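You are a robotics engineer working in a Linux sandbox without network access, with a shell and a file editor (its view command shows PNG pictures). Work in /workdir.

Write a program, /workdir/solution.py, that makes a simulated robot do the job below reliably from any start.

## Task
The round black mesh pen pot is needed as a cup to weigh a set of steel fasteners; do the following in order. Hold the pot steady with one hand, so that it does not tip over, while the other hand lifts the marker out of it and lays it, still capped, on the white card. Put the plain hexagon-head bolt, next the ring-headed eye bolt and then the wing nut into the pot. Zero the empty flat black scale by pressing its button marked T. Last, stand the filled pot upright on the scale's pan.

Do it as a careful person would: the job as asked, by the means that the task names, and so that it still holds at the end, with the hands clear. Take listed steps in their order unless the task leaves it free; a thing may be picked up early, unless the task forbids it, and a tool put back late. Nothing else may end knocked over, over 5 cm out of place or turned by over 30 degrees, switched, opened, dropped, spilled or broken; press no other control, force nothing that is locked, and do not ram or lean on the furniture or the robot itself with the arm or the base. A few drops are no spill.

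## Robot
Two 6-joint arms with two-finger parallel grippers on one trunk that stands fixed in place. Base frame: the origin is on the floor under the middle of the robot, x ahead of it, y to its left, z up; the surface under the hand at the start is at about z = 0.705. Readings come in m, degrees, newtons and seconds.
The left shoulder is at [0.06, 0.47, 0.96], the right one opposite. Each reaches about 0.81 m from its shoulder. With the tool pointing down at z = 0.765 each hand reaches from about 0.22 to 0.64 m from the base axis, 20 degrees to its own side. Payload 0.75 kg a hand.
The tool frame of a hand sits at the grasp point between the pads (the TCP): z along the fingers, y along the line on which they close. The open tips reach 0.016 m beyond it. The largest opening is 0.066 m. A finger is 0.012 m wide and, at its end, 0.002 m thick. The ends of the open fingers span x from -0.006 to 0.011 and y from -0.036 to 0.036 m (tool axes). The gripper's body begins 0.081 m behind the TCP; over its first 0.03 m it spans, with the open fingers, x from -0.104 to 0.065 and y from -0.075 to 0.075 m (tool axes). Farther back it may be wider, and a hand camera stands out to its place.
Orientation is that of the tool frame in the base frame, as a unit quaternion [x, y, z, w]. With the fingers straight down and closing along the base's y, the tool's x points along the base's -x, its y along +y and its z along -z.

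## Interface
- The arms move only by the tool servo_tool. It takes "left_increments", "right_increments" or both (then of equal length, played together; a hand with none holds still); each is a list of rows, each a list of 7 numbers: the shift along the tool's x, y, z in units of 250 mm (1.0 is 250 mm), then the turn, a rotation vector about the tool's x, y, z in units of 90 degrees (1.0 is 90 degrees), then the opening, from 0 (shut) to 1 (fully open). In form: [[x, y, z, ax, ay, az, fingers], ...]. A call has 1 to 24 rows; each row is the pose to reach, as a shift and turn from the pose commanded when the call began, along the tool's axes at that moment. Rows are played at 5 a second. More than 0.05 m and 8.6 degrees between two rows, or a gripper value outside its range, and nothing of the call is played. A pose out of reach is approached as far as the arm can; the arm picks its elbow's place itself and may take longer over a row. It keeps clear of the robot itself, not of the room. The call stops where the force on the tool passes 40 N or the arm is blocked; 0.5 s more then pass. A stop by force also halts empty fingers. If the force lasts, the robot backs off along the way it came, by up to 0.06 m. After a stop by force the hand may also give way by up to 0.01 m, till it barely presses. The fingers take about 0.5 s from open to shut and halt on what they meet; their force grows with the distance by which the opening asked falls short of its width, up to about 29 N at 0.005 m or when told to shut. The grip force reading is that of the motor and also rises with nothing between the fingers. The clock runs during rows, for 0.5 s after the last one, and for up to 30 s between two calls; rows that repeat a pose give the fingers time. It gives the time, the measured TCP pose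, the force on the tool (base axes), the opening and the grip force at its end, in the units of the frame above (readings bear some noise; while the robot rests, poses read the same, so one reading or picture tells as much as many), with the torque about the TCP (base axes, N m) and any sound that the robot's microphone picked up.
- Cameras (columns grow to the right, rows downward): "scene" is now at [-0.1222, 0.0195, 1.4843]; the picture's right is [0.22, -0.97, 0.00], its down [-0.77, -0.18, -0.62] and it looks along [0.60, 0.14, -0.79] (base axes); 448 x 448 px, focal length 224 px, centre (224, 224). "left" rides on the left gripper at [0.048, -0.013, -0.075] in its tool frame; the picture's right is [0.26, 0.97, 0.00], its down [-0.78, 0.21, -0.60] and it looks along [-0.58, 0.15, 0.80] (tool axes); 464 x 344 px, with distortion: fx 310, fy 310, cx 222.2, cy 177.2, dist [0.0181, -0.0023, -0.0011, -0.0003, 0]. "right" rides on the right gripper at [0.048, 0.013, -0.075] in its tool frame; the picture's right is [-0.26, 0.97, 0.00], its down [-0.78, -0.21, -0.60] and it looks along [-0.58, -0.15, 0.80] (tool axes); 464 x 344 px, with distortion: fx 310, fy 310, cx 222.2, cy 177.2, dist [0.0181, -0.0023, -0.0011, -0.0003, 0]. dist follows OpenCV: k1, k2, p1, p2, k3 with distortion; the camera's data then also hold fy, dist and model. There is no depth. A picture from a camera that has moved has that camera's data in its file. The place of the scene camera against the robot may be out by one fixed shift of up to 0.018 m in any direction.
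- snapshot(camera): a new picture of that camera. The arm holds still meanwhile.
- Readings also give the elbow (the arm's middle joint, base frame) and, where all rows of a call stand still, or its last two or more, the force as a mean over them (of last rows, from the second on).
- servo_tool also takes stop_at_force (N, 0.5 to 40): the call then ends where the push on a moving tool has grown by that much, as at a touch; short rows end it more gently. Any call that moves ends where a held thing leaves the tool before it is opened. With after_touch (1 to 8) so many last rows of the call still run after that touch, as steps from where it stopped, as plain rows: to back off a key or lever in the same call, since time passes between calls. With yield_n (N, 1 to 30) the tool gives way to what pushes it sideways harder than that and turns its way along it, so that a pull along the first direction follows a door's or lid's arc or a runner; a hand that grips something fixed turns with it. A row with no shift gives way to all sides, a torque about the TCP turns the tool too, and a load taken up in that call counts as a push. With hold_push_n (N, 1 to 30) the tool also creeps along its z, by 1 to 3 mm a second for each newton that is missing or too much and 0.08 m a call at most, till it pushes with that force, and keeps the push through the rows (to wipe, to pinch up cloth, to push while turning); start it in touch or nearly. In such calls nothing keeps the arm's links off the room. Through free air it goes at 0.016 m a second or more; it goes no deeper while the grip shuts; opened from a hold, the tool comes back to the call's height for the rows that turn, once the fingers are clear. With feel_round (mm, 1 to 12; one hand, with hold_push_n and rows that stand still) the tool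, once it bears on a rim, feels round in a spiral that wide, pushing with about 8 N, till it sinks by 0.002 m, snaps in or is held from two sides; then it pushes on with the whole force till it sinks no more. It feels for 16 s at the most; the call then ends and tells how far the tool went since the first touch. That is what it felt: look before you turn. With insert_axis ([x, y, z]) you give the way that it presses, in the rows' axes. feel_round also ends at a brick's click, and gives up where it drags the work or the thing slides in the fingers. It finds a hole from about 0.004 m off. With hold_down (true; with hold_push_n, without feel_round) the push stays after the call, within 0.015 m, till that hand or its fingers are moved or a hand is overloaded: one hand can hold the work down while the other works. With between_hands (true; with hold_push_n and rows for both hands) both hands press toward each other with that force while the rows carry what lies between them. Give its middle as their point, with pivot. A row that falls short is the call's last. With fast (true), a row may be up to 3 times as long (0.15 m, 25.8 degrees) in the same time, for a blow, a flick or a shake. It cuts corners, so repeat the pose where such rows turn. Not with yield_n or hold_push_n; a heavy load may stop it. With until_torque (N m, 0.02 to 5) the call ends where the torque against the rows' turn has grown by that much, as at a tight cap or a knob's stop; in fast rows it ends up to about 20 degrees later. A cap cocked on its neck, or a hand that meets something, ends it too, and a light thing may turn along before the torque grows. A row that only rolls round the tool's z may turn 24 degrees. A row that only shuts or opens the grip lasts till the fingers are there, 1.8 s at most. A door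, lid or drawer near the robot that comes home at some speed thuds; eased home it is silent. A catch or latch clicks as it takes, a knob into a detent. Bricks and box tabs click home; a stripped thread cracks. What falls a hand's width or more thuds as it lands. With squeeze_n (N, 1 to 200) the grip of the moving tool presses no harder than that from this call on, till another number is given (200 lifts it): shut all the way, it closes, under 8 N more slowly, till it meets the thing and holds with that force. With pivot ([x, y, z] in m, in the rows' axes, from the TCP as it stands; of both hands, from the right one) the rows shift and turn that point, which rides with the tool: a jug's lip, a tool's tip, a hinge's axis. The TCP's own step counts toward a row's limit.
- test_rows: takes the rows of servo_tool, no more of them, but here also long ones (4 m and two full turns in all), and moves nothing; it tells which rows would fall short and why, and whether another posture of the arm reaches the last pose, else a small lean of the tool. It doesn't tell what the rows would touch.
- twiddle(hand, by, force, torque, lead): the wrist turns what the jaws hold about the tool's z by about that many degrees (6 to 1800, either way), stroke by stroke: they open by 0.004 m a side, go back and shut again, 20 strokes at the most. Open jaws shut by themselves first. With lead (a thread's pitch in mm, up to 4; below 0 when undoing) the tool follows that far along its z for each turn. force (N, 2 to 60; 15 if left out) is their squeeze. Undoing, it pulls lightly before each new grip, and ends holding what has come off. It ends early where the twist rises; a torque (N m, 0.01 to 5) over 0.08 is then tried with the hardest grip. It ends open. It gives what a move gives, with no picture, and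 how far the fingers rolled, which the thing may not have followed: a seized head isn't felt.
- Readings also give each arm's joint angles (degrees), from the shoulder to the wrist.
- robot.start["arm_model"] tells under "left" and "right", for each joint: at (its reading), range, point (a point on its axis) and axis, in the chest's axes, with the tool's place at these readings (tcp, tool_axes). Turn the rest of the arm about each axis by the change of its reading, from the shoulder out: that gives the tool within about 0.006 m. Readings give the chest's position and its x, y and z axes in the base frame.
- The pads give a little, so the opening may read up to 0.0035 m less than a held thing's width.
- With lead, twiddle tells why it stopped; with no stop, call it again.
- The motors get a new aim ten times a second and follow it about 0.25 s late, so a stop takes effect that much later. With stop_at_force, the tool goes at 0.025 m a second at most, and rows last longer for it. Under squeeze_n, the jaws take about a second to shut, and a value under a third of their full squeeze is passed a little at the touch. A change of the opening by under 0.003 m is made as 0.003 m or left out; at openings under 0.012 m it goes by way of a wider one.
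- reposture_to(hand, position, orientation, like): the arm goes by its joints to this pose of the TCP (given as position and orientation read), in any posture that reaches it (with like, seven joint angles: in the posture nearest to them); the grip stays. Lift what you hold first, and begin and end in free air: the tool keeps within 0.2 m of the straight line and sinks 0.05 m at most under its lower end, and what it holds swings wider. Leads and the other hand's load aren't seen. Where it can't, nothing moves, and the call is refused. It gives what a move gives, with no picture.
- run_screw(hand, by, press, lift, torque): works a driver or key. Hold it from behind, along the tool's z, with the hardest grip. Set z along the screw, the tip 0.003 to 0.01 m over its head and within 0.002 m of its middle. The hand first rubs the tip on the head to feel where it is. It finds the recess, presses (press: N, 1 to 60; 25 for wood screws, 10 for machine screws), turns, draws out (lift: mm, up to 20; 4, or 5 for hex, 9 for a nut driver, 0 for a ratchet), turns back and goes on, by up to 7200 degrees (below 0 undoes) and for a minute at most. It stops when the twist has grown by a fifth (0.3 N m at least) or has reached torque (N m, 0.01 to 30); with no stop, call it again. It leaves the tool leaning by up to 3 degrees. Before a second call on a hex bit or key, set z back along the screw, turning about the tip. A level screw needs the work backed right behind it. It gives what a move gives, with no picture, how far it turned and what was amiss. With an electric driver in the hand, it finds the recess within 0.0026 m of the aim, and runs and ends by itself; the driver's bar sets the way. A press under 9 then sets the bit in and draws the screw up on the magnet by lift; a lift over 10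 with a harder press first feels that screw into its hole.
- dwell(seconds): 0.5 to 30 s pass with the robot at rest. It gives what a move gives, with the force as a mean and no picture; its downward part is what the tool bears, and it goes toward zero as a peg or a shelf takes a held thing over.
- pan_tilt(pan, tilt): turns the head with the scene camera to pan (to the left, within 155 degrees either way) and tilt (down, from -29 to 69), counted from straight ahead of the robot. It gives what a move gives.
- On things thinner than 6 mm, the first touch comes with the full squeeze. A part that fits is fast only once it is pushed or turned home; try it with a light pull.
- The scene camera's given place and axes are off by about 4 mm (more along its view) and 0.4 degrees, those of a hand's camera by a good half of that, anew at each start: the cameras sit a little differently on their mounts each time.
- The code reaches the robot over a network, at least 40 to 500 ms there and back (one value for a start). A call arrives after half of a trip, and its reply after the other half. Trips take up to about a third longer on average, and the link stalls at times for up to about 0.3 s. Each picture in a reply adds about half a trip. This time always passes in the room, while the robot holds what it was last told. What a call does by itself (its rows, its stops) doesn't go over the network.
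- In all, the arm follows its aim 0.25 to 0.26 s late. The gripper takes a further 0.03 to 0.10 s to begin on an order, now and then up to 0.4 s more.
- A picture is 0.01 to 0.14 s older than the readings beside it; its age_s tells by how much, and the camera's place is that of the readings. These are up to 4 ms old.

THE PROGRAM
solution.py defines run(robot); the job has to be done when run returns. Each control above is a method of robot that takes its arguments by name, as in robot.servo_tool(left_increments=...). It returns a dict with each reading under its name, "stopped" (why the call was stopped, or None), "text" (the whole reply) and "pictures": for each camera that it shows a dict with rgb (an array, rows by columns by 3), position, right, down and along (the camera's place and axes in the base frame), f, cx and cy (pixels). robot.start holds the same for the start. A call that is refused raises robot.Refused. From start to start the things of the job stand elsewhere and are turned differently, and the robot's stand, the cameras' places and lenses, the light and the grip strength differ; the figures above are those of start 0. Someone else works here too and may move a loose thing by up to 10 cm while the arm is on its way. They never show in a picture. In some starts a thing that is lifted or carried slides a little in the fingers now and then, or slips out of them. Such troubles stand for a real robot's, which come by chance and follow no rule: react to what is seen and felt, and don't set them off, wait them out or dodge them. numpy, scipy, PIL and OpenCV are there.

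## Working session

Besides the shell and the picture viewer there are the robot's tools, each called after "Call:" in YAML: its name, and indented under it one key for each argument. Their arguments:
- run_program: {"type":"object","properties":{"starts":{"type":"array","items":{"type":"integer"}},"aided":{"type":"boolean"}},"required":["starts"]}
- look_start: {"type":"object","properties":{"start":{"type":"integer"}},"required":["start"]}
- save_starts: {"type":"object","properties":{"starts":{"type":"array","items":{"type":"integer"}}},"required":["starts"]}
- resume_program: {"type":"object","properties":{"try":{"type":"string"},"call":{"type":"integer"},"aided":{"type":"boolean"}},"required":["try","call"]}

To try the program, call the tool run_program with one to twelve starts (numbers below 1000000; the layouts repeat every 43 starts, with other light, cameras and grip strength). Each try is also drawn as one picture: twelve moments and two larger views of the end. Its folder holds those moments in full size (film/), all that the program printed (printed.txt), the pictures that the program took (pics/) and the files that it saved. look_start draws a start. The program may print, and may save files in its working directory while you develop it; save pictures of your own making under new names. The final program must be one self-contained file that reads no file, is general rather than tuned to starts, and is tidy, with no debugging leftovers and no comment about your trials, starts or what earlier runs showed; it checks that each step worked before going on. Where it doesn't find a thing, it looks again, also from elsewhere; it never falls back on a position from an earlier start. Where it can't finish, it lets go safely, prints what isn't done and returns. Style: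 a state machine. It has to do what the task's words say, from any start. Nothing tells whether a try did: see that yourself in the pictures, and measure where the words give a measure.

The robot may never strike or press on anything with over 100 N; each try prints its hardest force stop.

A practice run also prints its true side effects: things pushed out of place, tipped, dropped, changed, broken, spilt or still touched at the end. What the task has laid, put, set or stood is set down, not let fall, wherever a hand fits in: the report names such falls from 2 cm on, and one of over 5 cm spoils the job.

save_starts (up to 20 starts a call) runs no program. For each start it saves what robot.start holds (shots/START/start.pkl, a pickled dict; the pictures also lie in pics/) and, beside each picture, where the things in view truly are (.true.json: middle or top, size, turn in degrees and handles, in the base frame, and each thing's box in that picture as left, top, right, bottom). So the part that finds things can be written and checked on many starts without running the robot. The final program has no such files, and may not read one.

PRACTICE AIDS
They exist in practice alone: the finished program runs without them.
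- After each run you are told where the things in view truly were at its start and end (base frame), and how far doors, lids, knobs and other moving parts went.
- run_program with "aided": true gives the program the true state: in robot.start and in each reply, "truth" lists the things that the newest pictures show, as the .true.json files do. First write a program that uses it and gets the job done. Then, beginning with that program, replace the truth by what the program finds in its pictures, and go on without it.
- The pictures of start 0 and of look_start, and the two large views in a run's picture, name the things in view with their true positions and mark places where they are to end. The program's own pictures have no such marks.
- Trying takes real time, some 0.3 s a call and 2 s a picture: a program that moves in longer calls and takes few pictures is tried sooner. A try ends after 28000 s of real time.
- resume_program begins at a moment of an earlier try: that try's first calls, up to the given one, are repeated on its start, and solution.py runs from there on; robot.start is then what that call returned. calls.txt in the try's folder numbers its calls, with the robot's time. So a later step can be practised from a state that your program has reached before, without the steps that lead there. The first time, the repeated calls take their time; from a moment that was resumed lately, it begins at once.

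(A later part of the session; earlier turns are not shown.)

```bash
cd /workdir; cat parts/p5a_bench.py parts/p5b_plans.py
```

```text
# ---------------------------------------------------------------------------------------------
# What is known of the table
# ---------------------------------------------------------------------------------------------

class Clutter:
    """Other things on the table: all space that stands on it and was never seen against bare table."""

    def __init__(self):
        self.grid = Grid(np.subtract(WORK_AREA[0], 0.05), np.add(WORK_AREA[1], 0.05), 0.01)
        self.cells = np.stack([self.grid.points(TABLE + 0.005 + 0.01 * k) for k in range(12)], 2)
        self.seen, self.bare = np.zeros((2, *self.cells.shape[:3]), int)
        self.field = np.ones(self.seen.shape)

    def carve(self, view):
        smooth = cv2.medianBlur(view.rgb, 5)
        bare = (smooth / np.percentile(smooth[~view.blind], 75, axis=0)).min(2) > 0.5
        pixels = view.project(self.cells)
        seen = view.clear(pixels)
        self.seen += seen
        self.bare += seen & (sample(bare.astype(np.float32), pixels) > 0.5)

    def settle(self, known):
        """Work out the distances, leaving out the space in and near the known obstacles."""
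        unclear = self.bare < np.where(self.seen > 4, 2, 1)
        unclear[gap(self.cells[:, :, :1, None], known)[..., 0] < 0.02] = False
        unclear[..., 0] = cv2.morphologyEx(unclear[..., 0].astype(np.uint8), cv2.MORPH_OPEN, np.ones((3, 3)))
        solid = np.pad(np.cumprod(unclear, axis=2), ((1, 1), (1, 1), (0, 6)))
        self.field = 0.01 * (distance_transform_edt(solid == 0) - 0.5)[1:-1, 1:-1]

    def __call__(self, points):
        index = np.moveaxis((points - self.cells[0, 0, 0]) / 0.01, -1, 0)
        return map_coordinates(self.field, index, order=1, mode="nearest")


class Bench:
    """The latest places of the things, the clues to the fasteners, and what has not been seen yet."""

    def __init__(self):
        self.things = {}
        self.marker = None
        self.clues = []
        self.clutter = Clutter()
        self.grid = Grid(*WORK_AREA, 0.02)
        self.unseen = np.ones(self.grid.shape)

    def obstacle(self, name):
        thing = self.things[name]
        if name == "pot":
            return tube(thing.p, -1.0, POT_RADIUS, POT_HEIGHT)
        corners = np.vstack(SHAPES[name]) if name in SHAPES else np.array([(*SCALE_HALF, SCALE_HEIGHT)])
        return box(thing.p, thing.axes, -corners.max(0), corners.max(0))

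    def obstacles(self, without=()):
        found = [self.obstacle(name) for name in self.things if name not in ("card", *without)]
        return found + ([self.marker.obstacle()] if self.marker and "marker" not in without else [])

    def hidden(self, view):
        """The pixels in which known things could be taken for a fastener."""
        solids = [rod(self.marker.top, self.marker.point(MARKER_LENGTH), MARKER_RADIUS)] if self.marker else []
        if pot := self.things.get("pot"):
            solids.append(rod(pot.p, pot.p + POT_HEIGHT * UP, POT_RADIUS + 0.002, 16))
        if scale := self.things.get("scale"):
            solids.append(place(scale.p, scale.axes, box_surface((*np.negative(SCALE_HALF), 0), (*SCALE_HALF, 0.02), 1)))
        if card := self.things.get("card"):
            corners = [card.point(*np.multiply(CARD_HALF, signs) * 0.93) for signs in itertools.product((-1, 1), (-1, 1))]
            solids += [rod(corner, corner + CARD_HEIGHT * UP, 0.014) for corner in corners]
        return view.cover(solids, 3)

    def take_in(self, view):
        """Learn what a picture tells of clutter and fasteners. Gives the fasteners in it."""
        self.clutter.carve(view)
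        self.clutter.settle([self.obstacle(name) for name in ("pot", "scale") if name in self.things])
        if view.camera.name not in SIDES:
            return []
        hidden, eye = self.hidden(view), view.pose()[0]
        cells = self.grid.points(TABLE)
        pixels = view.project(cells[..., None, :] + ring(0.03, 0.0, 6)[0])
        shown = (view.clear(pixels) & (sample(hidden.astype(np.float32), pixels) == 0)).all(-1)
        self.unseen[shown & (unit(eye - cells)[..., 2] > 0.68)] *= 0.1
        found = Oddness(view, Grid(*WORK_AREA, 0.001), hidden).fasteners()
        self.clues += found
        return found

    def clue(self, name, certain=True):
        """The latest clue to a fastener: one that showed all of it, or else the best glimpse."""
        clues = [c for c in self.clues if c.name == name]
        if certain:
            return next((c for c in reversed(clues) if c.whole and c.score >= 0.7), None)
        return max(clues, key=lambda c: c.score, default=None)

    def forget(self, thing):
        """The thing is no longer where it was: the table round that place has to be seen anew."""
        self.things.pop(thing.name, None)
        self.clues = [c for c in self.clues if c.name != thing.name or c.shift_from(thing) > 0.03]
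        self.unseen[np.linalg.norm(self.grid.points(TABLE) - thing.p, axis=-1) < 0.16] = 1.0

    def next_to_search(self, centre, radius):
        """The middle of the part of the table that is likeliest to show something new."""
        cells = self.grid.points(TABLE)
        in_reach = np.min([np.linalg.norm(cells[..., :2] - s[:2], axis=-1) for s in SHOULDER.values()], 0) < 0.76
        near = np.exp(-(np.linalg.norm(cells - centre, axis=-1) / radius) ** 2 / 2)
        free = np.where(self.clutter(cells + 0.005 * UP) > 0, 1.0, 0.2)
        weights = gaussian_filter(self.unseen * near * in_reach * free * (cells[..., 0] > DECK_FRONT + 0.02), 2.0)
        best = np.unravel_index(weights.argmax(), weights.shape)
        self.unseen[np.linalg.norm(cells - cells[best], axis=-1) < 0.07] *= 0.4
        return cells[best]

# ---------------------------------------------------------------------------------------------
# Planning: each plan is the cheapest of many candidate postures that are in reach and clear
# ---------------------------------------------------------------------------------------------

class Setback(Exception):
    """A step did not work; the state machine decides how to go on."""


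Plan = namedtuple("Plan", "cost side p R")   # a tool pose for one hand

OPEN_SIGHT = unit([-0.42, 0, 0.91])    # where a camera sees best, in tool axes, with the fingers open
FULL_SIGHT = unit([-0.27, 0, 0.96])    # and with something between them
JOINT_WEIGHT = np.array([2, 2, 2, 0.7, 1, 0.5])
NO_LOAD = np.zeros((0, 3))


def travel(a, b):
    return np.linalg.norm((a - b) * JOINT_WEIGHT, axis=-1)


class Space:
    """What one arm has to keep clear of. Its fingers, though nothing else, may meet what is `touched`."""

    def __init__(self, side, obstacles, clutter, touched=()):
        self.side, self.obstacles, self.clutter, self.touched = side, list(obstacles), clutter, list(touched)

    def cost(self, p, R, opening, base=0.0, load=NO_LOAD, room=0.025, keep=400):
        """The base cost plus how cramped each pose is; infinite where it is impossible or not among the best."""
        q = inverse(self.side, p, R)
        margin = joint_margin(q)
        cost = np.where(margin > 0, base + 2 * shortfall(margin, 12 * DEG), np.inf)
        order = np.argsort(cost)[:np.isfinite(cost).sum()]
        result = np.full(len(q), np.inf)
        for chosen in np.array_split(order, len(order) // keep + 1) if len(order) else []:
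            if result.min() + 1 < cost[chosen[0]]:
                break
            body = arm_gap(self.side, q[chosen], BODY_POINTS, self.obstacles + self.touched)
            fingers = gap(place(p[chosen], R[chosen], np.vstack([finger_points(opening), load])), self.obstacles)
            crowded = self.clutter(place(p[chosen], R[chosen], hand_points(opening))).min(-1)
            cramp = 8 * shortfall(body, room) + 8 * shortfall(fingers, room / 2) + 3 * shortfall(crowded, 0.025)
            result[chosen] = np.where((body > room / 3) & (fingers > room / 10), cost[chosen] + cramp, np.inf)
        return result

    def best(self, p, R, cost, what):
        if not np.isfinite(cost).any():
            raise Setback(f"the {self.side} hand has no way to {what}")
        i = cost.argmin()
        return Plan(cost[i], self.side, p[i], R[i])


def reach_cost(side, p, R):
    """The cost of a pose in free air, by its joints alone."""
    margin = joint_margin(inverse(side, p, R))
    return np.where(margin > 0, shortfall(margin, 10 * DEG), np.inf)


def look_poses(side, target, distances, leans, sight):
    """Tool poses in which a hand's camera sees the target, and the directions from it to the camera."""
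    distance, lean, azimuth, roll = choices(distances, np.multiply(leans, DEG), np.arange(0, 360, 30) * DEG,
                                            np.arange(0, 360, 20) * DEG)
    back = np.cos(lean)[:, None] * UP + np.sin(lean)[:, None] * heading(azimuth)
    R = tool_frame(-back, heading(roll)) @ tool_frame(sight, np.eye(3)[1]).T
    p = target + distance[:, None] * back - R @ CAMERA_AT[side]
    usable = np.isfinite(reach_cost(side, p, R)) & ((lean > 0) | (azimuth == 0))
    return p[usable], R[usable], back[usable]


def plan_look(arm, space, target, radius, distances, screens, shunned=()):
    """A pose from which the camera sees all within radius of the target, past the screening obstacles,
    as steeply as may be and not from the shunned directions."""
    p, R, back = look_poses(arm.side, target, distances, (0, 12, 24, 34, 44), FULL_SIGHT if arm.held else OPEN_SIGHT)
    if not len(p):
        raise Setback(f"the {arm.side} hand cannot get near enough to look")
    eye, aims = p + R @ CAMERA_AT[arm.side], np.vstack([target, target + ring(radius, 0.0, 4)[0]])
    rays = aims[:, None] + np.linspace(0.04, 1, 17)[:, None] * (eye[:, None] - aims)[:, :, None]
    base = (0.25 * travel(inverse(arm.side, p, R), arm.q) + 6 * (1 - back[:, 2])
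            + 4 * np.linalg.norm(eye - target, axis=-1) + 2 * (gap(rays, screens) < 0.008).sum(-1)
            + 0.4 * (space.clutter(rays).min(-1) < 0).sum(-1))
    for direction in shunned:
        base += 6 * shortfall(np.linalg.norm(back - direction, axis=-1), 40 * DEG)
    return space.best(p, R, space.cost(p, R, max(arm.order, arm.width), base, arm.load, room=0.05), "look")


def plan_route(arm, goal, space, wanted=0.035):
    """Postures through which the arm gets to the goal: straight, or raised or drawn in on the way."""
    start, points, obstacles = arm.q, arm.points(), space.obstacles + space.touched
    end_gaps = arm_gap(arm.side, np.array([start, goal]), points, obstacles)
    raised = [np.array([0, -up, bend, 0, 0, 0]) * DEG for up, bend in ((0, 0), (7, 0), (16, 0), (28, 0), (35, 25))]
    best, best_cost = None, np.inf
    for first, last in sorted(itertools.product(raised, raised), key=lambda pair: np.abs(pair).sum()):
        path = np.array([start, *np.clip([start + first, goal + last], JOINT_LOW, JOINT_HIGH), goal])
        length = travel(path[1:], path[:-1])
        if length.sum() >= best_cost:
            continue
        fine = np.vstack([np.linspace(a, b, 2 + int(n / 0.06)) for a, b, n in zip(path, path[1:], length)])
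        p, R = forward(arm.side, fine)
        needed = np.minimum(wanted, np.min(end_gaps + 0.3 * np.linalg.norm(p[:, None] - p[[0, -1]], axis=-1), 1))
        lack = np.max(needed - arm_gap(arm.side, fine, points, obstacles))
        cost = length.sum() + 300 * max(lack - 0.003, 0) + 3 * shortfall(space.clutter(place(p, R, points)).min(), 0.03)
        if lack < 0.02 and cost < best_cost:
            best, best_cost = path[1:], cost
    if best is None:
        raise Setback(f"the {arm.side} arm has no clear way")
    return best


# How each thing that lies on the table is gripped: where along it with what cost, the height and
# thickness there, the opening to come with, the best pitch (wrist toward its x) and the cost of others.
Grip = namedtuple("Grip", "spots height thickness opening pitch fussiness")
GRIPS = {"bolt": Grip({0.010: 0.0}, 0.0065, 0.010, 0.026, 22 * DEG, 0.5),
         "eye bolt": Grip({0.021: 0.0, 0.011: 0.3}, 0.004, 0.008, 0.024, 33 * DEG, 1.0),
         "wing nut": Grip({0.0: 0.0}, 0.005, 0.012, 0.028, 0.0, 0.5),
         "marker": Grip({0.0: 0.0}, 0.009, 0.018, 0.036, 0.0, 1.5)}
HOVER = 0.035


def grip_plans(space, thing):
    """The best ways to grip a thing that lies on the table with the fingertips, each with another pitch."""
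    grip = GRIPS[thing.name]
    spot, pitch, roll, skew, facing = choices(list(grip.spots), np.arange(-44, 45, 11) * DEG,
                                              np.arange(-36, 37, 6) * DEG, np.arange(-24, 25, 12) * DEG, (-1, 1))
    along = heading(thing.yaw + skew)
    R = spin(roll[:, None] * along) @ tool_frame(-np.cos(pitch)[:, None] * UP - np.sin(pitch)[:, None] * along,
                                                 facing[:, None] * np.cross(UP, along))
    ends = finger_corners(grip.thickness)[:, 0].reshape(-1, 3) - FINGER_END
    end_height = -place(np.zeros(3), R, ends)[..., 2].min(-1)
    end = thing.p + spot[:, None] * heading(thing.yaw) + grip.height * UP
    p = end + ((end_height - grip.height) / R[:, 2, 2])[:, None] * R[..., 2] - R @ FINGER_END
    base = (np.vectorize(grip.spots.get)(spot) + grip.fussiness * np.abs(pitch - grip.pitch) / (30 * DEG)
            + (roll / (grip.thickness * 1500 * DEG)) ** 2 + 0.5 * (skew / (24 * DEG)) ** 2
            + (pitch / (40 * DEG)) ** 6 + reach_cost(space.side, p + 0.08 * UP, R))
    cost = space.cost(p, R, grip.opening, base)
    best = [np.where(pitch == value, cost, np.inf).argmin() for value in np.unique(pitch[np.isfinite(cost)])]
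    return sorted((Plan(cost[i], space.side, p[i], R[i]) for i in best), key=lambda plan: plan.cost)


def held_points(thing, p, R):
    """Where a fastener's corners are in the tool frame, once the fingers have shut on it and lined it up."""
    along = unit(np.cross(R[:, 1], UP))
    along *= np.sign(along @ heading(thing.yaw))
    spot = (p + R @ FINGER_END - thing.p) @ heading(thing.yaw)
    middle = thing.p + spot * (heading(thing.yaw) - along)
    points = (place(middle, np.stack([along, np.cross(UP, along), UP], -1), np.vstack(SHAPES[thing.name])) - p) @ R
    return points - (0, (points[:, 1].min() + points[:, 1].max()) / 2, 0)


def plan_insertion(space, pot, load, opening):
    """The pose that brings the load deepest into the pot, with the fingers free to open that far."""
    R = pointing_down(*choices(np.arange(0, 360, 20) * DEG, np.array([1, 10, 20, 30, 40]) * DEG,
                               np.arange(0, 360, 30) * DEG))
    R = R[np.isfinite(reach_cost(space.side, pot.p + POT_HEIGHT * UP, R))]
    middle, points = (load.min(0) + load.max(0)) / 2, np.vstack([load, finger_points(opening)])
    poses = []
    for share in (0.0, 0.4, 0.7, 0.85, 1.0):
        anchor = share * middle + (1 - share) * np.array([0, 0, -0.012])
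        around = place(np.zeros(3), R, points - anchor)
        radius = np.linalg.norm(around[..., :2], axis=-1)
        level = np.where(np.abs(radius - POT_RADIUS + 0.002) < 0.009, POT_HEIGHT + 0.007, 0.03)
        level[:, :len(load)] = 0.025
        height = (level - around[..., 2]).max(1)
        play = POT_INSIDE - radius[:, :len(load)].max(1)
        fall = height + R[:, 2] @ (middle - anchor)
        base = 40 * fall + 4 * shortfall(play, 0.008) + 3 * shortfall(POT_HEIGHT - fall, 0.03)
        poses.append((pot.p + height[:, None] * UP - R @ anchor, R, np.where(play > 0.002, base, np.inf)))
    p, R, base = (np.concatenate(column) for column in zip(*poses))
    base = base + reach_cost(space.side, p + 0.11 * UP, R)
    return space.best(p, R, space.cost(p, R, opening, base, room=0.02), "reach into the pot")


def plan_press(space, scale):
    yaw, lean, azimuth = choices(np.arange(0, 360, 20) * DEG, np.array([1, 12, 24, 34]) * DEG, np.arange(0, 360, 30) * DEG)
    R = pointing_down(yaw, lean, azimuth)
    p = scale.point(*BUTTON_AT, BUTTON_HEIGHT) + 0.005 * np.sin(lean)[:, None] * UP - R @ FINGER_END
    base = (lean / (15 * DEG)) ** 2 + 0.3 * np.abs(inverse(space.side, p, R)[:, 5]) + reach_cost(space.side, p + 0.08 * UP, R)
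    return space.best(p, R, space.cost(p, R, 0.0, base), "reach the button")


PINCH_OPENING = 0.028


def pinch_poses(space, pot, depth):
    """Poses with one finger in the pot and one outside, their tips that deep; with costs and bearings."""
    bearing, tilt, facing = choices(np.arange(0, 360, 12) * DEG, np.arange(-48, 49, 8) * DEG, (-1, 1))
    outward, onward = heading(bearing), heading(bearing + np.pi / 2)
    R = tool_frame(np.sin(tilt)[:, None] * onward - np.cos(tilt)[:, None] * UP, facing[:, None] * outward)
    # The stretch of the flat finger that meets the round wall is centred on the pinch's bearing.
    z = np.linspace(TIP, -0.04, 57)
    edges = np.vstack([np.c_[np.interp(-z, -FINGER[:, 0], FINGER[:, k]), 0 * z, z] for k in (1, 2)]) - FINGER_END
    edges = place(np.zeros(3), R, edges)
    ahead = np.where(edges[..., 2] < depth, dot(edges, onward[:, None]), np.nan)
    low, high = np.nanmin(ahead, 1), np.nanmax(ahead, 1)
    radius = (POT_RADIUS + np.sqrt(POT_INSIDE ** 2 - np.minimum((high - low) / 2, 0.03) ** 2)) / 2
    p = (pot.p + radius[:, None] * outward - ((low + high) / 2)[:, None] * onward + (POT_HEIGHT - depth) * UP
         - R @ FINGER_END)
    base = (tilt / (28 * DEG)) ** 2 + reach_cost(space.side, p + 0.08 * UP, R)
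    return p, R, space.cost(p, R, PINCH_OPENING, base, keep=1000), bearing


def carry_poses(space, pot, scale, p, R):
    """For pinches of the pot, the best poses that stand it on the scale's pan, and their costs."""
    yaw, nearer = choices(np.arange(-75, 76, 15) * DEG, (0.0, 0.015))
    pan = scale.point(*PAN_AT, SCALE_HEIGHT)
    goal = pan + nearer[:, None] * unit((SHOULDER[space.side] - pan) * (1, 1, 0))

    def carried(share, lift):
        swivel = turn(2, share * yaw)
        return pot.p + share * (goal - pot.p) + lift * UP + apply(swivel, (p - pot.p)[:, None]), swivel @ R[:, None]

    base = (yaw / (60 * DEG)) ** 2 + 30 * nearer + sum(reach_cost(space.side, *carried(s, 0.06)) for s in (0.33, 0.66, 1))
    base = base + reach_cost(space.side, *carried(1, 0))
    rows, best = np.arange(len(p)), base.argmin(1)
    p, R = (values[rows, best] for values in carried(1, 0))
    return p, R, space.cost(p, R, PINCH_OPENING, base[rows, best], keep=1000)


MARKER_OPENING = 0.042
MARKER_PAD = np.array([0.003, 0.0, 0.009])   # where the marker's axis crosses the pads
MARKER_LIFT = 0.125


def laying_poses(space, card, middle, axis):
    """Poses that lay a marker, held with this middle and axis in the tool frame, on the card; with costs."""
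    skew, half, roll = choices(np.arange(-45, 46, 15) * DEG, (0, np.pi), np.arange(-36, 37, 12) * DEG)
    along = heading(card.yaw + skew + half)
    R = spin(roll[:, None] * along) @ tool_frame(along, UP) @ tool_frame(axis, -UP).T
    p = card.p + (CARD_HEIGHT + MARKER_RADIUS) * UP - R @ middle
    base = (skew / (22 * DEG)) ** 2 + (roll / (22 * DEG)) ** 2 + reach_cost(space.side, p + 0.08 * UP, R)
    return p, R, space.cost(p, R, 0.036, base)


def taking_options(space, table_space, marker, card):
    """Ways to take the marker by its cap and lay it on the card: their costs and the poses along each.

    The poses are: before the grip, the grip, half lifted, lifted, over the card, on the card.
    """
    angle, bearing, facing = choices(np.arange(45, 96, 10) * DEG, np.arange(0, 360, 12) * DEG, (-1, 1))
    aside = heading(bearing) @ tool_frame(marker.axis, np.eye(3)[1]).T
    z = -np.cos(angle)[:, None] * marker.axis - np.sin(angle)[:, None] * aside
    R = tool_frame(z, facing[:, None] * np.cross(marker.axis, aside))
    p = marker.point(0.016) - R @ MARKER_PAD
    lift = MARKER_LIFT * unit(marker.axis + UP)
    path = np.stack([p - 0.045 * z + 0.015 * UP, p, p + lift / 2, p + lift], 1)
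    base = ((angle - 75 * DEG) / (35 * DEG)) ** 2 + 1.5 * (1 + z[:, 2]) + reach_cost(space.side, path, R[:, None]).sum(1)
    cost = space.cost(p, R, MARKER_OPENING, base, keep=1000)
    options, layings = [], {}
    for i in np.argsort(cost)[:min(np.isfinite(cost).sum(), 60)]:
        if (angle[i], facing[i]) not in layings:
            layings[angle[i], facing[i]] = laying_poses(table_space, card, (marker.middle - p[i]) @ R[i], marker.axis @ R[i])
        lay_p, lay_R, lay_cost = layings[angle[i], facing[i]]
        for k in {lay_cost.argmin(), np.where(dot(lay_R[..., 0], lay_R[lay_cost.argmin(), :, 0]) < 0, lay_cost, np.inf).argmin()}:
            if np.isfinite(lay_cost[k]):
                options.append((cost[i] + lay_cost[k], np.vstack([path[i], lay_p[k] + 0.06 * UP, lay_p[k]]),
                                np.stack([R[i]] * 4 + [lay_R[k]] * 2)))
    if not options:
        raise Setback(f"the {space.side} hand has no way to take the marker to the card")
    return [np.array(column) for column in zip(*options)]


def plan_hold(space, pot, taker, options):
    """The pinch that steadies the pot and leaves the most room for the other hand's options."""
    p, R, cost, _ = pinch_poses(space, pot, 0.015)
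    taker_cost, *poses = options
    q, total = inverse(taker, *poses), np.full(len(p), np.inf)
    for i in np.argsort(cost)[:min(np.isfinite(cost).sum(), 40)]:
        hopeful = cost[i] + taker_cost < total.min()
        if hopeful.any():
            holder = arm_obstacles(space.side, inverse(space.side, p[i], R[i]), 0.01)
            room = arm_gap(taker, q[hopeful], hand_points(MARKER_OPENING), holder).min(1)
            total[i] = cost[i] + np.where(room > 0.015, taker_cost[hopeful] + 8 * shortfall(room, 0.06), np.inf).min()
    return space.best(p, R, total, "hold the pot beside the other hand")
```

```bash
cd /workdir; cat parts/p6_motion.py parts/p3_calibration.py parts/p4a_fasteners.py parts/p4b_marker.py
```

```text
# ---------------------------------------------------------------------------------------------
# Moving
# ---------------------------------------------------------------------------------------------

STEP = 0.003
GRIP_WIDTHS = {"pot": (0.002, 0.015), "marker": (0.012, 0.024), "bolt": (0.005, 0.021), "eye bolt": (0.003, 0.012),
               "wing nut": (0.001, 0.022)}


class Arm:
    """One arm, moved in true coordinates: readings are corrected by the learnt joint offsets.

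    The soft joints rest off their command. That difference (the lead) is kept through a move and
    trimmed by the readings afterwards.
    """

    def __init__(self, body, side):
        self.body, self.side = body, side
        self.camera = Camera(side)
        self.command = self.read_pose()
        self.order = self.width        # the opening that was last asked for
        self.held = None               # the name of what the fingers hold
        self.load = NO_LOAD            # and its corners, in the tool frame
        self.taken_at = None           # the pose in which it was gripped

    def reading(self, name):
        return self.body.readings[f"{self.side}_{name}"]

    def read_pose(self):
        return np.array(self.reading("position")), Rotation.from_quat(self.reading("orientation")).as_matrix()

    @property
    def width(self):
        return float(self.reading("width"))

    @property
    def offsets(self):
        return self.camera.errors[:6]

    @property
    def q(self):
        return inverse(self.side, *self.read_pose()) + self.offsets

    @property
    def pose(self):
        return forward(self.side, self.q)

    @property
    def lead(self):
        return inverse(self.side, *self.command) + self.offsets - self.q

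    def points(self):
        return np.vstack([hand_points(max(self.width, self.order)), self.load])

    def obstacles(self):
        return arm_obstacles(self.side, self.q, self.width)

    def play(self, path, speed, rest=1, **options):
        """Command the joint angles of a path, in rows of at most `speed` metres. False if stopped."""
        corners = [inverse(self.side, *self.command)] + [q - self.offsets for q in path]
        fine = np.vstack([np.linspace(a, b, 2 + int(np.abs(b - a).max() / (0.25 * DEG)))[1:]
                          for a, b in zip(corners, corners[1:])])
        fine[:, 2] = np.maximum(fine[:, 2], UPPER_BEND + 8 * DEG)
        p, R = forward(self.side, np.vstack([corners[0], fine]))
        effort = np.cumsum(np.maximum(np.linalg.norm(np.diff(p, axis=0), axis=1) / speed,
                                      Rotation.from_matrix(flip(R[:-1]) @ R[1:]).magnitude() / (7.5 * DEG)))
        marks = np.linspace(0, effort[-1], int(effort[-1]) + 2)[1:]
        rows = list(np.minimum(np.searchsorted(effort, marks), len(effort) - 1) + 1) + [-1] * rest
        while rows:
            batch, rows = rows[:24], rows[24:]
            p0, R0 = self.command
            increments = [[*map(float, (p[i] - p0) @ R0 / 0.25), *map(float, spin_of(R0.T @ R[i]) / (90 * DEG)),
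                           float(np.clip(self.order / FULL_OPENING, 0, 1))] for i in batch]
            reply = self.body.call("servo_tool", **{f"{self.side}_increments": increments}, **options)
            self.command = p[batch[-1]], R[batch[-1]]
            if reply["stopped"] or f"{self.side} hand out of reach" in reply["text"]:
                self.command = self.read_pose()
                return False
        return True

    def lead_toward(self, q):
        """The lead for a move to q: the shoulder starts only once its slack is taken up."""
        lead, change = self.lead, q[1] - self.q[1]
        if change > 0.1 * DEG:
            lead[1] = max(lead[1], 0.3 * DEG)
        elif change < -0.1 * DEG:
            lead[1] = min(lead[1], -1.2 * DEG)
        return lead

    def swing(self, path, speed=0.035):
        """Move by the joints through the given postures."""
        path = [q - (0, 0.5 * DEG, 0, 0, 0, 0) for q in path]
        return self.play(path, speed, rest=2)

    def slide(self, p, R=None, speed=0.015, within=0.004, tries=4, **options):
        """Move in a straight line, then trim until the hand is within that distance. False if stopped."""
        p0, R0 = self.pose
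        R = R0 if R is None else R
        t = np.linspace(0, 1, 9)[1:, None]
        path = inverse(self.side, p0 + t * (p - p0), R0 @ spin(t * spin_of(R0.T @ R)))
        goal = path[-1]
        if np.abs(np.diff(np.vstack([self.q, path]), axis=0)).max() > 40 * DEG:
            raise Setback(f"the {self.side} wrist cannot follow a straight line here")
        if not self.play(path + self.lead_toward(goal), speed, rest=2, **options):
            return False
        for _ in range(tries):
            if np.linalg.norm(self.pose[0] - p) < within:
                break
            if not self.play([self.q + 0.8 * (goal - self.q) + self.lead_toward(goal)], speed, rest=2, **options):
                return False
        return True

    def lower(self, p, R, above=0.006, below=0.008, press=0.001):
        """Come down in small steps onto something that is expected in this pose.

        Gives the height over that pose at which the hand came to bear, or None if it met nothing.
        """
        self.slide(p + above * UP, R, speed=0.01, tries=1)
        stalls, free_lead = 0, self.lead
        for _ in range(int((above + below) / STEP) + 5):
            height = self.pose[0][2] - p[2]
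            if height < -below:
                break
            if not self.slide(p + (height - STEP) * UP, R, tries=0):
                return self.pose[0][2] - p[2]
            if height - (self.pose[0][2] - p[2]) > STEP / 3:
                stalls, free_lead = 0, self.lead
            elif (stalls := stalls + 1) > (height > STEP):
                self.play([inverse(self.side, self.pose[0] - press * UP, R) + free_lead], 0.01)
                return height
        return None

    def set_fingers(self, opening, **options):
        self.order = float(np.clip(opening, 0, FULL_OPENING))
        self.play([inverse(self.side, *self.command) + self.offsets], 0.01, rest=3, **options)

    def grip(self, name, gently=False):
        """Shut the fingers on a thing; True if their width then fits it."""
        if gently:
            self.set_fingers(0, squeeze_n=6)
        self.set_fingers(0, squeeze_n=200)
        self.held, self.taken_at = name, self.pose
        return self.holds()

    def holds(self):
        """Whether the thing that was gripped is still between the fingers."""
        if self.held and not GRIP_WIDTHS[self.held][0] < self.width < GRIP_WIDTHS[self.held][1]:
            self.held, self.load = None, NO_LOAD
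        return self.held is not None

    def release(self, wider):
        self.held, self.load = None, NO_LOAD
        self.set_fingers(self.width + wider)


class Body:
    """The robot with its latest readings."""

    def __init__(self, robot):
        self.robot = robot
        self.readings = dict(robot.start)
        self.sounds = []
        self.arms = {side: Arm(self, side) for side in SIDES}
        self.cameras = {"scene": Camera("scene"), **{side: arm.camera for side, arm in self.arms.items()}}

    def call(self, control, **arguments):
        reply = getattr(self.robot, control)(**arguments)
        self.readings.update(reply)
        self.sounds += [line for line in reply["text"].splitlines() if line.startswith("heard")]
        return reply

    def look(self, name):
        return View(self.cameras[name], self.call("snapshot", camera=name)["pictures"][name], self.arms)

    def other(self, arm):
        return self.arms[SIDES[1 - SIDES.index(arm.side)]]


# ---------------------------------------------------------------------------------------------
# Calibration
# ---------------------------------------------------------------------------------------------

class FingerMarks:
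    """Where a hand's camera sees the edges of its own open fingers; this ties it to the tool."""

    def __init__(self, views):
        self.view = views[0]
        lightest = cv2.GaussianBlur(np.percentile([view.shade for view in views], 80, axis=0), (0, 0), 0.8)
        slope = [cv2.Sobel(lightest, -1, *order) / 8 for order in ((1, 0), (0, 1))]
        edges = np.repeat(np.vstack([FINGER_EDGES, FINGER_EDGES * (1, -1, 1)]), 8, axis=0)
        tangents = edges[:, 1] - edges[:, 0]
        points = edges[:, 0] + np.resize(np.linspace(0, 1, 8), len(edges))[:, None] * tangents
        errors = np.zeros(12)
        for reach in (22, 10, 4):
            _, found, pixels, across = find_edges(self.view, points, unit(tangents), unit(edges[:, 2]), reach,
                                                  self.mount(errors), slope)
            self.points, self.pixels, self.across = points[found], pixels[found], across[found]
            errors[6:9] = least_squares(lambda x: np.r_[self.misses(np.r_[np.zeros(6), x, np.zeros(3)]), x / 0.005],
                                        errors[6:9], loss="cauchy", f_scale=reach / 4, x_scale=0.001).x

    def mount(self, errors):
        return self.view.mount[0] + errors[6:9], self.view.mount[1] @ spin(errors[9:])

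    def misses(self, errors):
        return dot(self.view.project(self.points, self.mount(errors)) - self.pixels, self.across)


def calibrate(cameras, sightings, finger_marks):
    """Find the errors of arms and cameras, and the things' places, that best explain all sightings.

    Sets the cameras' errors. Gives the things and the sightings that agree with them.
    """
    firsts = {}
    for sighting in sorted(sightings, key=lambda s: not s.shows_display):
        firsts.setdefault(sighting.thing.name, sighting.thing)
    spread = np.r_[np.concatenate([camera.spread for camera in cameras.values()]), [0.1, 0.1, 1.0] * len(firsts)]

    def unpack(x):
        errors, moves = np.split(x * spread, [12 * len(cameras)])
        return (dict(zip(cameras, errors.reshape(-1, 12))),
                {name: Thing(name, first.p[:2] + move[:2], first.yaw + move[2])
                 for (name, first), move in zip(firsts.items(), moves.reshape(-1, 3))})

    def misses(sighting, errors, things):
        thing, view = things[sighting.thing.name], sighting.view
        yaw = thing.yaw + np.pi * round((sighting.thing.yaw - firsts[thing.name].yaw) / np.pi)
        points = place(thing.p, turn(2, yaw), sighting.points)
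        return dot(view.project(points, view.pose(errors[view.camera.name])) - sighting.pixels, sighting.across)

    def residuals(x):
        errors, things = unpack(x)
        groups = [misses(s, errors, things) for s in sightings]
        groups += [2 * marks.misses(errors[side]) for side, marks in finger_marks.items()]
        return np.concatenate([group / (0.7 * np.sqrt(max(len(group), 6) / 6)) for group in groups] + [x])

    x = np.zeros(len(spread))
    for softness in (4.0, 1.0, 0.5):
        x = least_squares(residuals, x, loss="cauchy", f_scale=softness, max_nfev=12, ftol=1e-4).x
        limit = 10 * softness
        sightings = [s for s in sightings if np.sqrt(np.mean(misses(s, *unpack(x)) ** 2)) < limit]
    errors, things = unpack(x)
    for name, camera in cameras.items():
        camera.errors = errors[name]
    return {s.thing.name: things[s.thing.name] for s in sightings}, sightings

# ---------------------------------------------------------------------------------------------
# Small things that lie on the table, found by their silhouettes
# ---------------------------------------------------------------------------------------------

def rod(a, b, radius, sides=8):
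    """Corners of a round bar from a to b."""
    frame = tool_frame(np.subtract(b, a), np.array([0.0, 0.6, 0.8]))
    circle = ring(radius, 0.0, sides)[0] @ frame.T
    return np.vstack([circle + a, circle + b])


def wing(sign):
    edge = np.array([(0.005, 0.002), (0.012, 0.006), (0.019, 0.013), (0.018, 0.018), (0.014, 0.019), (0.005, 0.009)])
    return np.array([(sign * x, y, z) for x, z in edge for y in (-0.0015, 0.0015)])


EYE = ring(0.012, 0.004, 10)[0] + (-0.0265, 0, 0)
# Each shape is a list of convex solids; x runs from a bolt's head to its tip.
SHAPES = {
    "bolt": [rod((-0.029, 0, 0.0085), (-0.022, 0, 0.0085), 0.009), rod((-0.022, 0, 0.008), (0.029, 0, 0.005), 0.005)],
    "eye bolt": [rod(a, b, 0.004, 6) for a, b in zip(EYE, np.roll(EYE, 1, 0))]
                + [rod((-0.013, 0, 0.004), (0.0425, 0, 0.004), 0.004)],
    "wing nut": [rod((0, 0, 0), (0, 0, 0.009), 0.0065), wing(-1), wing(1)],
}
FASTENERS = ("bolt", "eye bolt", "wing nut")
SHAPE_LEVEL = 0.006


def silhouette(name, yaw, slant, cell):
    """A shape as seen along a slanting ray, on the level SHAPE_LEVEL, in cells around its middle."""
    half = int((np.abs(np.vstack(SHAPES[name])).max() + 0.014 * np.linalg.norm(slant)) / cell) + 3
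    image = np.zeros((4 * half + 2,) * 2, np.uint8)
    for solid in SHAPES[name]:
        points = solid @ turn(2, yaw).T
        cells = (points[:, :2] + (points[:, 2:] - SHAPE_LEVEL) * slant) / cell + half
        cv2.fillConvexPoly(image, cv2.convexHull(np.round(16 * cells[:, ::-1] + 4).astype(np.int32)), 255, shift=3)
    return cv2.resize(image, None, fx=0.5, fy=0.5, interpolation=cv2.INTER_AREA).astype(np.float32) / 255


class Oddness:
    """How far each cell of a picture's plan view differs from the bare table round it, from 0 to 1.

    Steel is lighter, darker and bluer than the table. Pixels marked hidden show other known things.
    """

    def __init__(self, view, grid, hidden):
        self.grid, self.eye = grid, view.pose()[0]
        logs = np.log(cv2.GaussianBlur(view.rgb.astype(np.float32), (0, 0), 0.5) + 8)
        layers = [45 * logs.mean(2), 200 * (logs[..., 2] - logs[..., 0]) + 128, 200 * view.shade, 255 * hidden]
        top, valid = view.plan(np.dstack(layers).astype(np.float32), grid, TABLE + SHAPE_LEVEL)
        usual = cv2.medianBlur(np.clip(top[..., :3] + 0.5, 0, 255).astype(np.uint8), 31)
        light = (top[..., 0] - usual[..., 0]) / 45
        blue = (cv2.GaussianBlur(top[..., 1], (0, 0), 0.8) - usual[..., 1]) / 200
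        dark = cv2.morphologyEx((top[..., 2] < 115).astype(np.uint8), cv2.MORPH_OPEN, disc(7))
        self.valid = valid & (cv2.dilate(dark, disc(4)) == 0) & (top[..., 3] < 1) & (usual[..., 2] > 125)
        self.odd = np.clip(np.hypot(light / 0.2, np.maximum(blue, 0) / 0.06) - 0.4, 0, 1) * self.valid
        self.glints = (blue > 0.025) & (top[..., 2] > 150) & self.valid

    def slant(self, xy):
        return (xy - self.eye[:2]) / (self.eye[2] - TABLE)

    def match(self, name, turns, chosen, least_shown=0.8):
        """The place and turn in which a shape best covers the chosen odd cells; its score is the overlap."""
        rows, columns = np.nonzero(chosen)
        low = np.maximum((rows.min() - 20, columns.min() - 20), 0)
        part = np.s_[low[0]:rows.max() + 20, low[1]:columns.max() + 20]
        odd, valid = (self.odd * chosen)[part].astype(np.float32), self.valid[part].astype(np.float32)
        slant = self.slant(self.grid.at((rows.mean(), columns.mean())))

        def fit(yaw):
            shape = silhouette(name, yaw, slant, self.grid.cell)
            common, shown = (cv2.filter2D(image, -1, shape, borderType=cv2.BORDER_CONSTANT) for image in (odd, valid))
            overlap = 2 * common / (odd.sum() + np.maximum(shown, least_shown * shape.sum()))
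            i = np.unravel_index(overlap.argmax(), overlap.shape)
            return Thing(name, self.grid.at(low + i), yaw, overlap[i])

        rough = max(map(fit, turns), key=lambda thing: thing.score)
        return max(map(fit, rough.yaw + np.arange(-8, 9, 2) * DEG), key=lambda thing: thing.score)

    def blobs(self):
        """Patches of odd cells that have a fastener's size and glint."""
        patches = cv2.dilate((cv2.GaussianBlur(self.odd, (0, 0), 1.2) > 0.6).astype(np.uint8), disc(3))
        count, labels, stats, middles = cv2.connectedComponentsWithStats(patches)
        for label in range(1, count):
            if (200 < stats[label, 4] < 2600 and stats[label, 2:4].max() < 115
                    and np.linalg.norm(self.slant(self.grid.at(middles[label][::-1]))) < 1.2
                    and self.glints[labels == label].sum() >= 6):
                yield labels == label

    def fasteners(self):
        found = []
        for blob in self.blobs():
            around = (cv2.dilate(blob.astype(np.uint8), disc(8)) > 0) & ~blob
            bare = (self.valid & (self.odd < 0.3))[around].mean()
            if bare > 0.5:
                found.append(max((self.match(name, np.arange(0, 360, 12) * DEG, blob) for name in FASTENERS),
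                                 key=lambda thing: thing.score))
                found[-1].whole = self.valid[blob].all() and bare > 0.7
        return found

    def follow(self, fastener):
        """The best match for a fastener near its known place; None if that place is out of sight."""
        shape = silhouette(fastener.name, fastener.yaw, self.slant(fastener.p[:2]), self.grid.cell)
        shift = np.round((fastener.p[:2] - self.grid.low) / self.grid.cell - len(shape) // 2)
        cells = cv2.warpAffine(shape, np.c_[np.eye(2), shift[::-1]], self.grid.shape[::-1]) > 0.5
        if self.valid[cells].mean() < 0.5:
            return None
        return self.match(fastener.name, [fastener.yaw], cv2.dilate(cells.astype(np.uint8), disc(10)) > 0, 0.5)

# ---------------------------------------------------------------------------------------------
# The marker, found by its dark silhouette
# ---------------------------------------------------------------------------------------------

class Marker:
    """The marker's upper (or any) end, and the direction from its other end toward that one."""

    def __init__(self, top, axis, score):
        self.top, self.axis, self.score = top, axis, score

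    def point(self, depth):
        return self.top - np.multiply.outer(depth, self.axis)

    @property
    def middle(self):
        return self.point(MARKER_LENGTH / 2)

    def obstacle(self):
        return capsule(self.point(0.004), self.point(MARKER_LENGTH - 0.004), MARKER_RADIUS + 0.001)


# The marker's edges: depth from the cap's end, angle round it from the camera's side, and the way
# to the bright side (outward, along the axis). They are its flanks, its end and its stripes.
MARKER_EDGES = np.array(
    [(depth, angle, 1, 0) for depth in np.r_[3:41:5, 72:106:5] / 1000 for angle in (-90, 90)]
    + [(0, angle, 1, 1) for angle in np.linspace(105, 255, 6)]
    + [(depth, angle, 0, way) for depth, way in ((0.043, -1), (0.0665, 1), (0.110, -1)) for angle in (-45, -15, 15, 45)])


def marker_contrast(views, tops, axes, step):
    """For each supposed marker, the contrast summed along its visible edges, and their length."""
    depth, angle, out, along = MARKER_EDGES.T[..., None]
    total, length = 0, 0
    for view in views:
        pose = view.pose()
        side = np.cross(axes, unit(pose[0] - tops))
        radial = (np.cos(angle * DEG) * np.cross(unit(side), axes)[:, None] + np.sin(angle * DEG) * unit(side)[:, None])
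        radial[dot(axes, pose[0] - tops) < 0] *= np.where(depth == 0, -1, 1)
        points = tops[:, None] - depth * axes[:, None] + MARKER_RADIUS * radial
        ray, bright = unit(points - pose[0]), out * radial + along * axes[:, None]
        bright = unit(bright - ray * dot(bright, ray)[..., None])
        outside, inside = (view.project(points + sign * step * bright, pose) for sign in (1, -1))
        shade = cv2.GaussianBlur(view.shade, (0, 0), 0.4 * step / view.pixel_size(tops[0]))
        light, dark = sample(shade, outside), sample(shade, inside)
        weight = view.clear(outside) * view.clear(inside) * np.where(along.T == 0, np.linalg.norm(side, axis=1)[:, None], 1)
        total = total + (np.clip((light - dark) / (dark + 0.1), -0.2, 0.45) * weight).sum(1)
        length = length + weight.sum(1)
    return total, length


def best_marker(views, poses, trials, spread):
    """The best of the trial values for poses(), improved by a search that narrows step by step."""
    def ranked(trials, step):
        total, length = marker_contrast(views, *poses(trials), step)
        return trials[np.argsort(0.05 * length - total)]

    random = np.random.default_rng(0)
    best = ranked(trials, 0.004)[:8]
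    for share, step in ((1.0, 0.003), (0.6, 0.0025), (0.4, 0.002), (0.2, 0.002)):
        best = ranked(np.repeat(best, 40, 0) + share * np.multiply(spread, random.normal(size=(40 * len(best), len(spread)))), step)[:8]
    tops, axes = poses(best[:1])
    total, length = marker_contrast(views, tops, axes, 0.0025)
    return Marker(tops[0], axes[0], total[0] / max(length[0], 20))


def marker_in_pot(views, pot):
    """The marker as it stands on the pot's floor and leans on its rim."""
    def poses(x):
        foot = np.c_[x[:, :2], np.full(len(x), POT_FLOOR + 0.004)]
        foot[:, :2] *= np.minimum(1, 0.029 / np.maximum(np.linalg.norm(x[:, :2], axis=1), 1e-6))[:, None]
        axis = unit(np.clip(x[:, 3:], 0.022, 0.029) * heading(x[:, 2]) + POT_HEIGHT * UP - foot)
        return pot.p + foot + MARKER_LENGTH * axis, axis

    span = np.linspace(-0.024, 0.024, 7)
    trials = np.stack(choices(span, span, np.arange(0, 360, 6) * DEG, [0.025]), -1)
    return best_marker(views, poses, trials, (0.004, 0.004, 4 * DEG, 0.0015))


def marker_lying(view, near=None):
    """The marker as it lies on the table or the card."""
    def poses(x):
        axis = heading(x[:, 2])
        return np.c_[x[:, :2], np.full(len(x), TABLE + 0.01)] + MARKER_LENGTH / 2 * axis, axis

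    trials = [(*guess.p[:2], guess.yaw + half) for guess in outline_guesses(view, "marker", near, 4) for half in (0, np.pi)]
    return best_marker([view], poses, np.array(trials), (0.003, 0.003, 2 * DEG))
```

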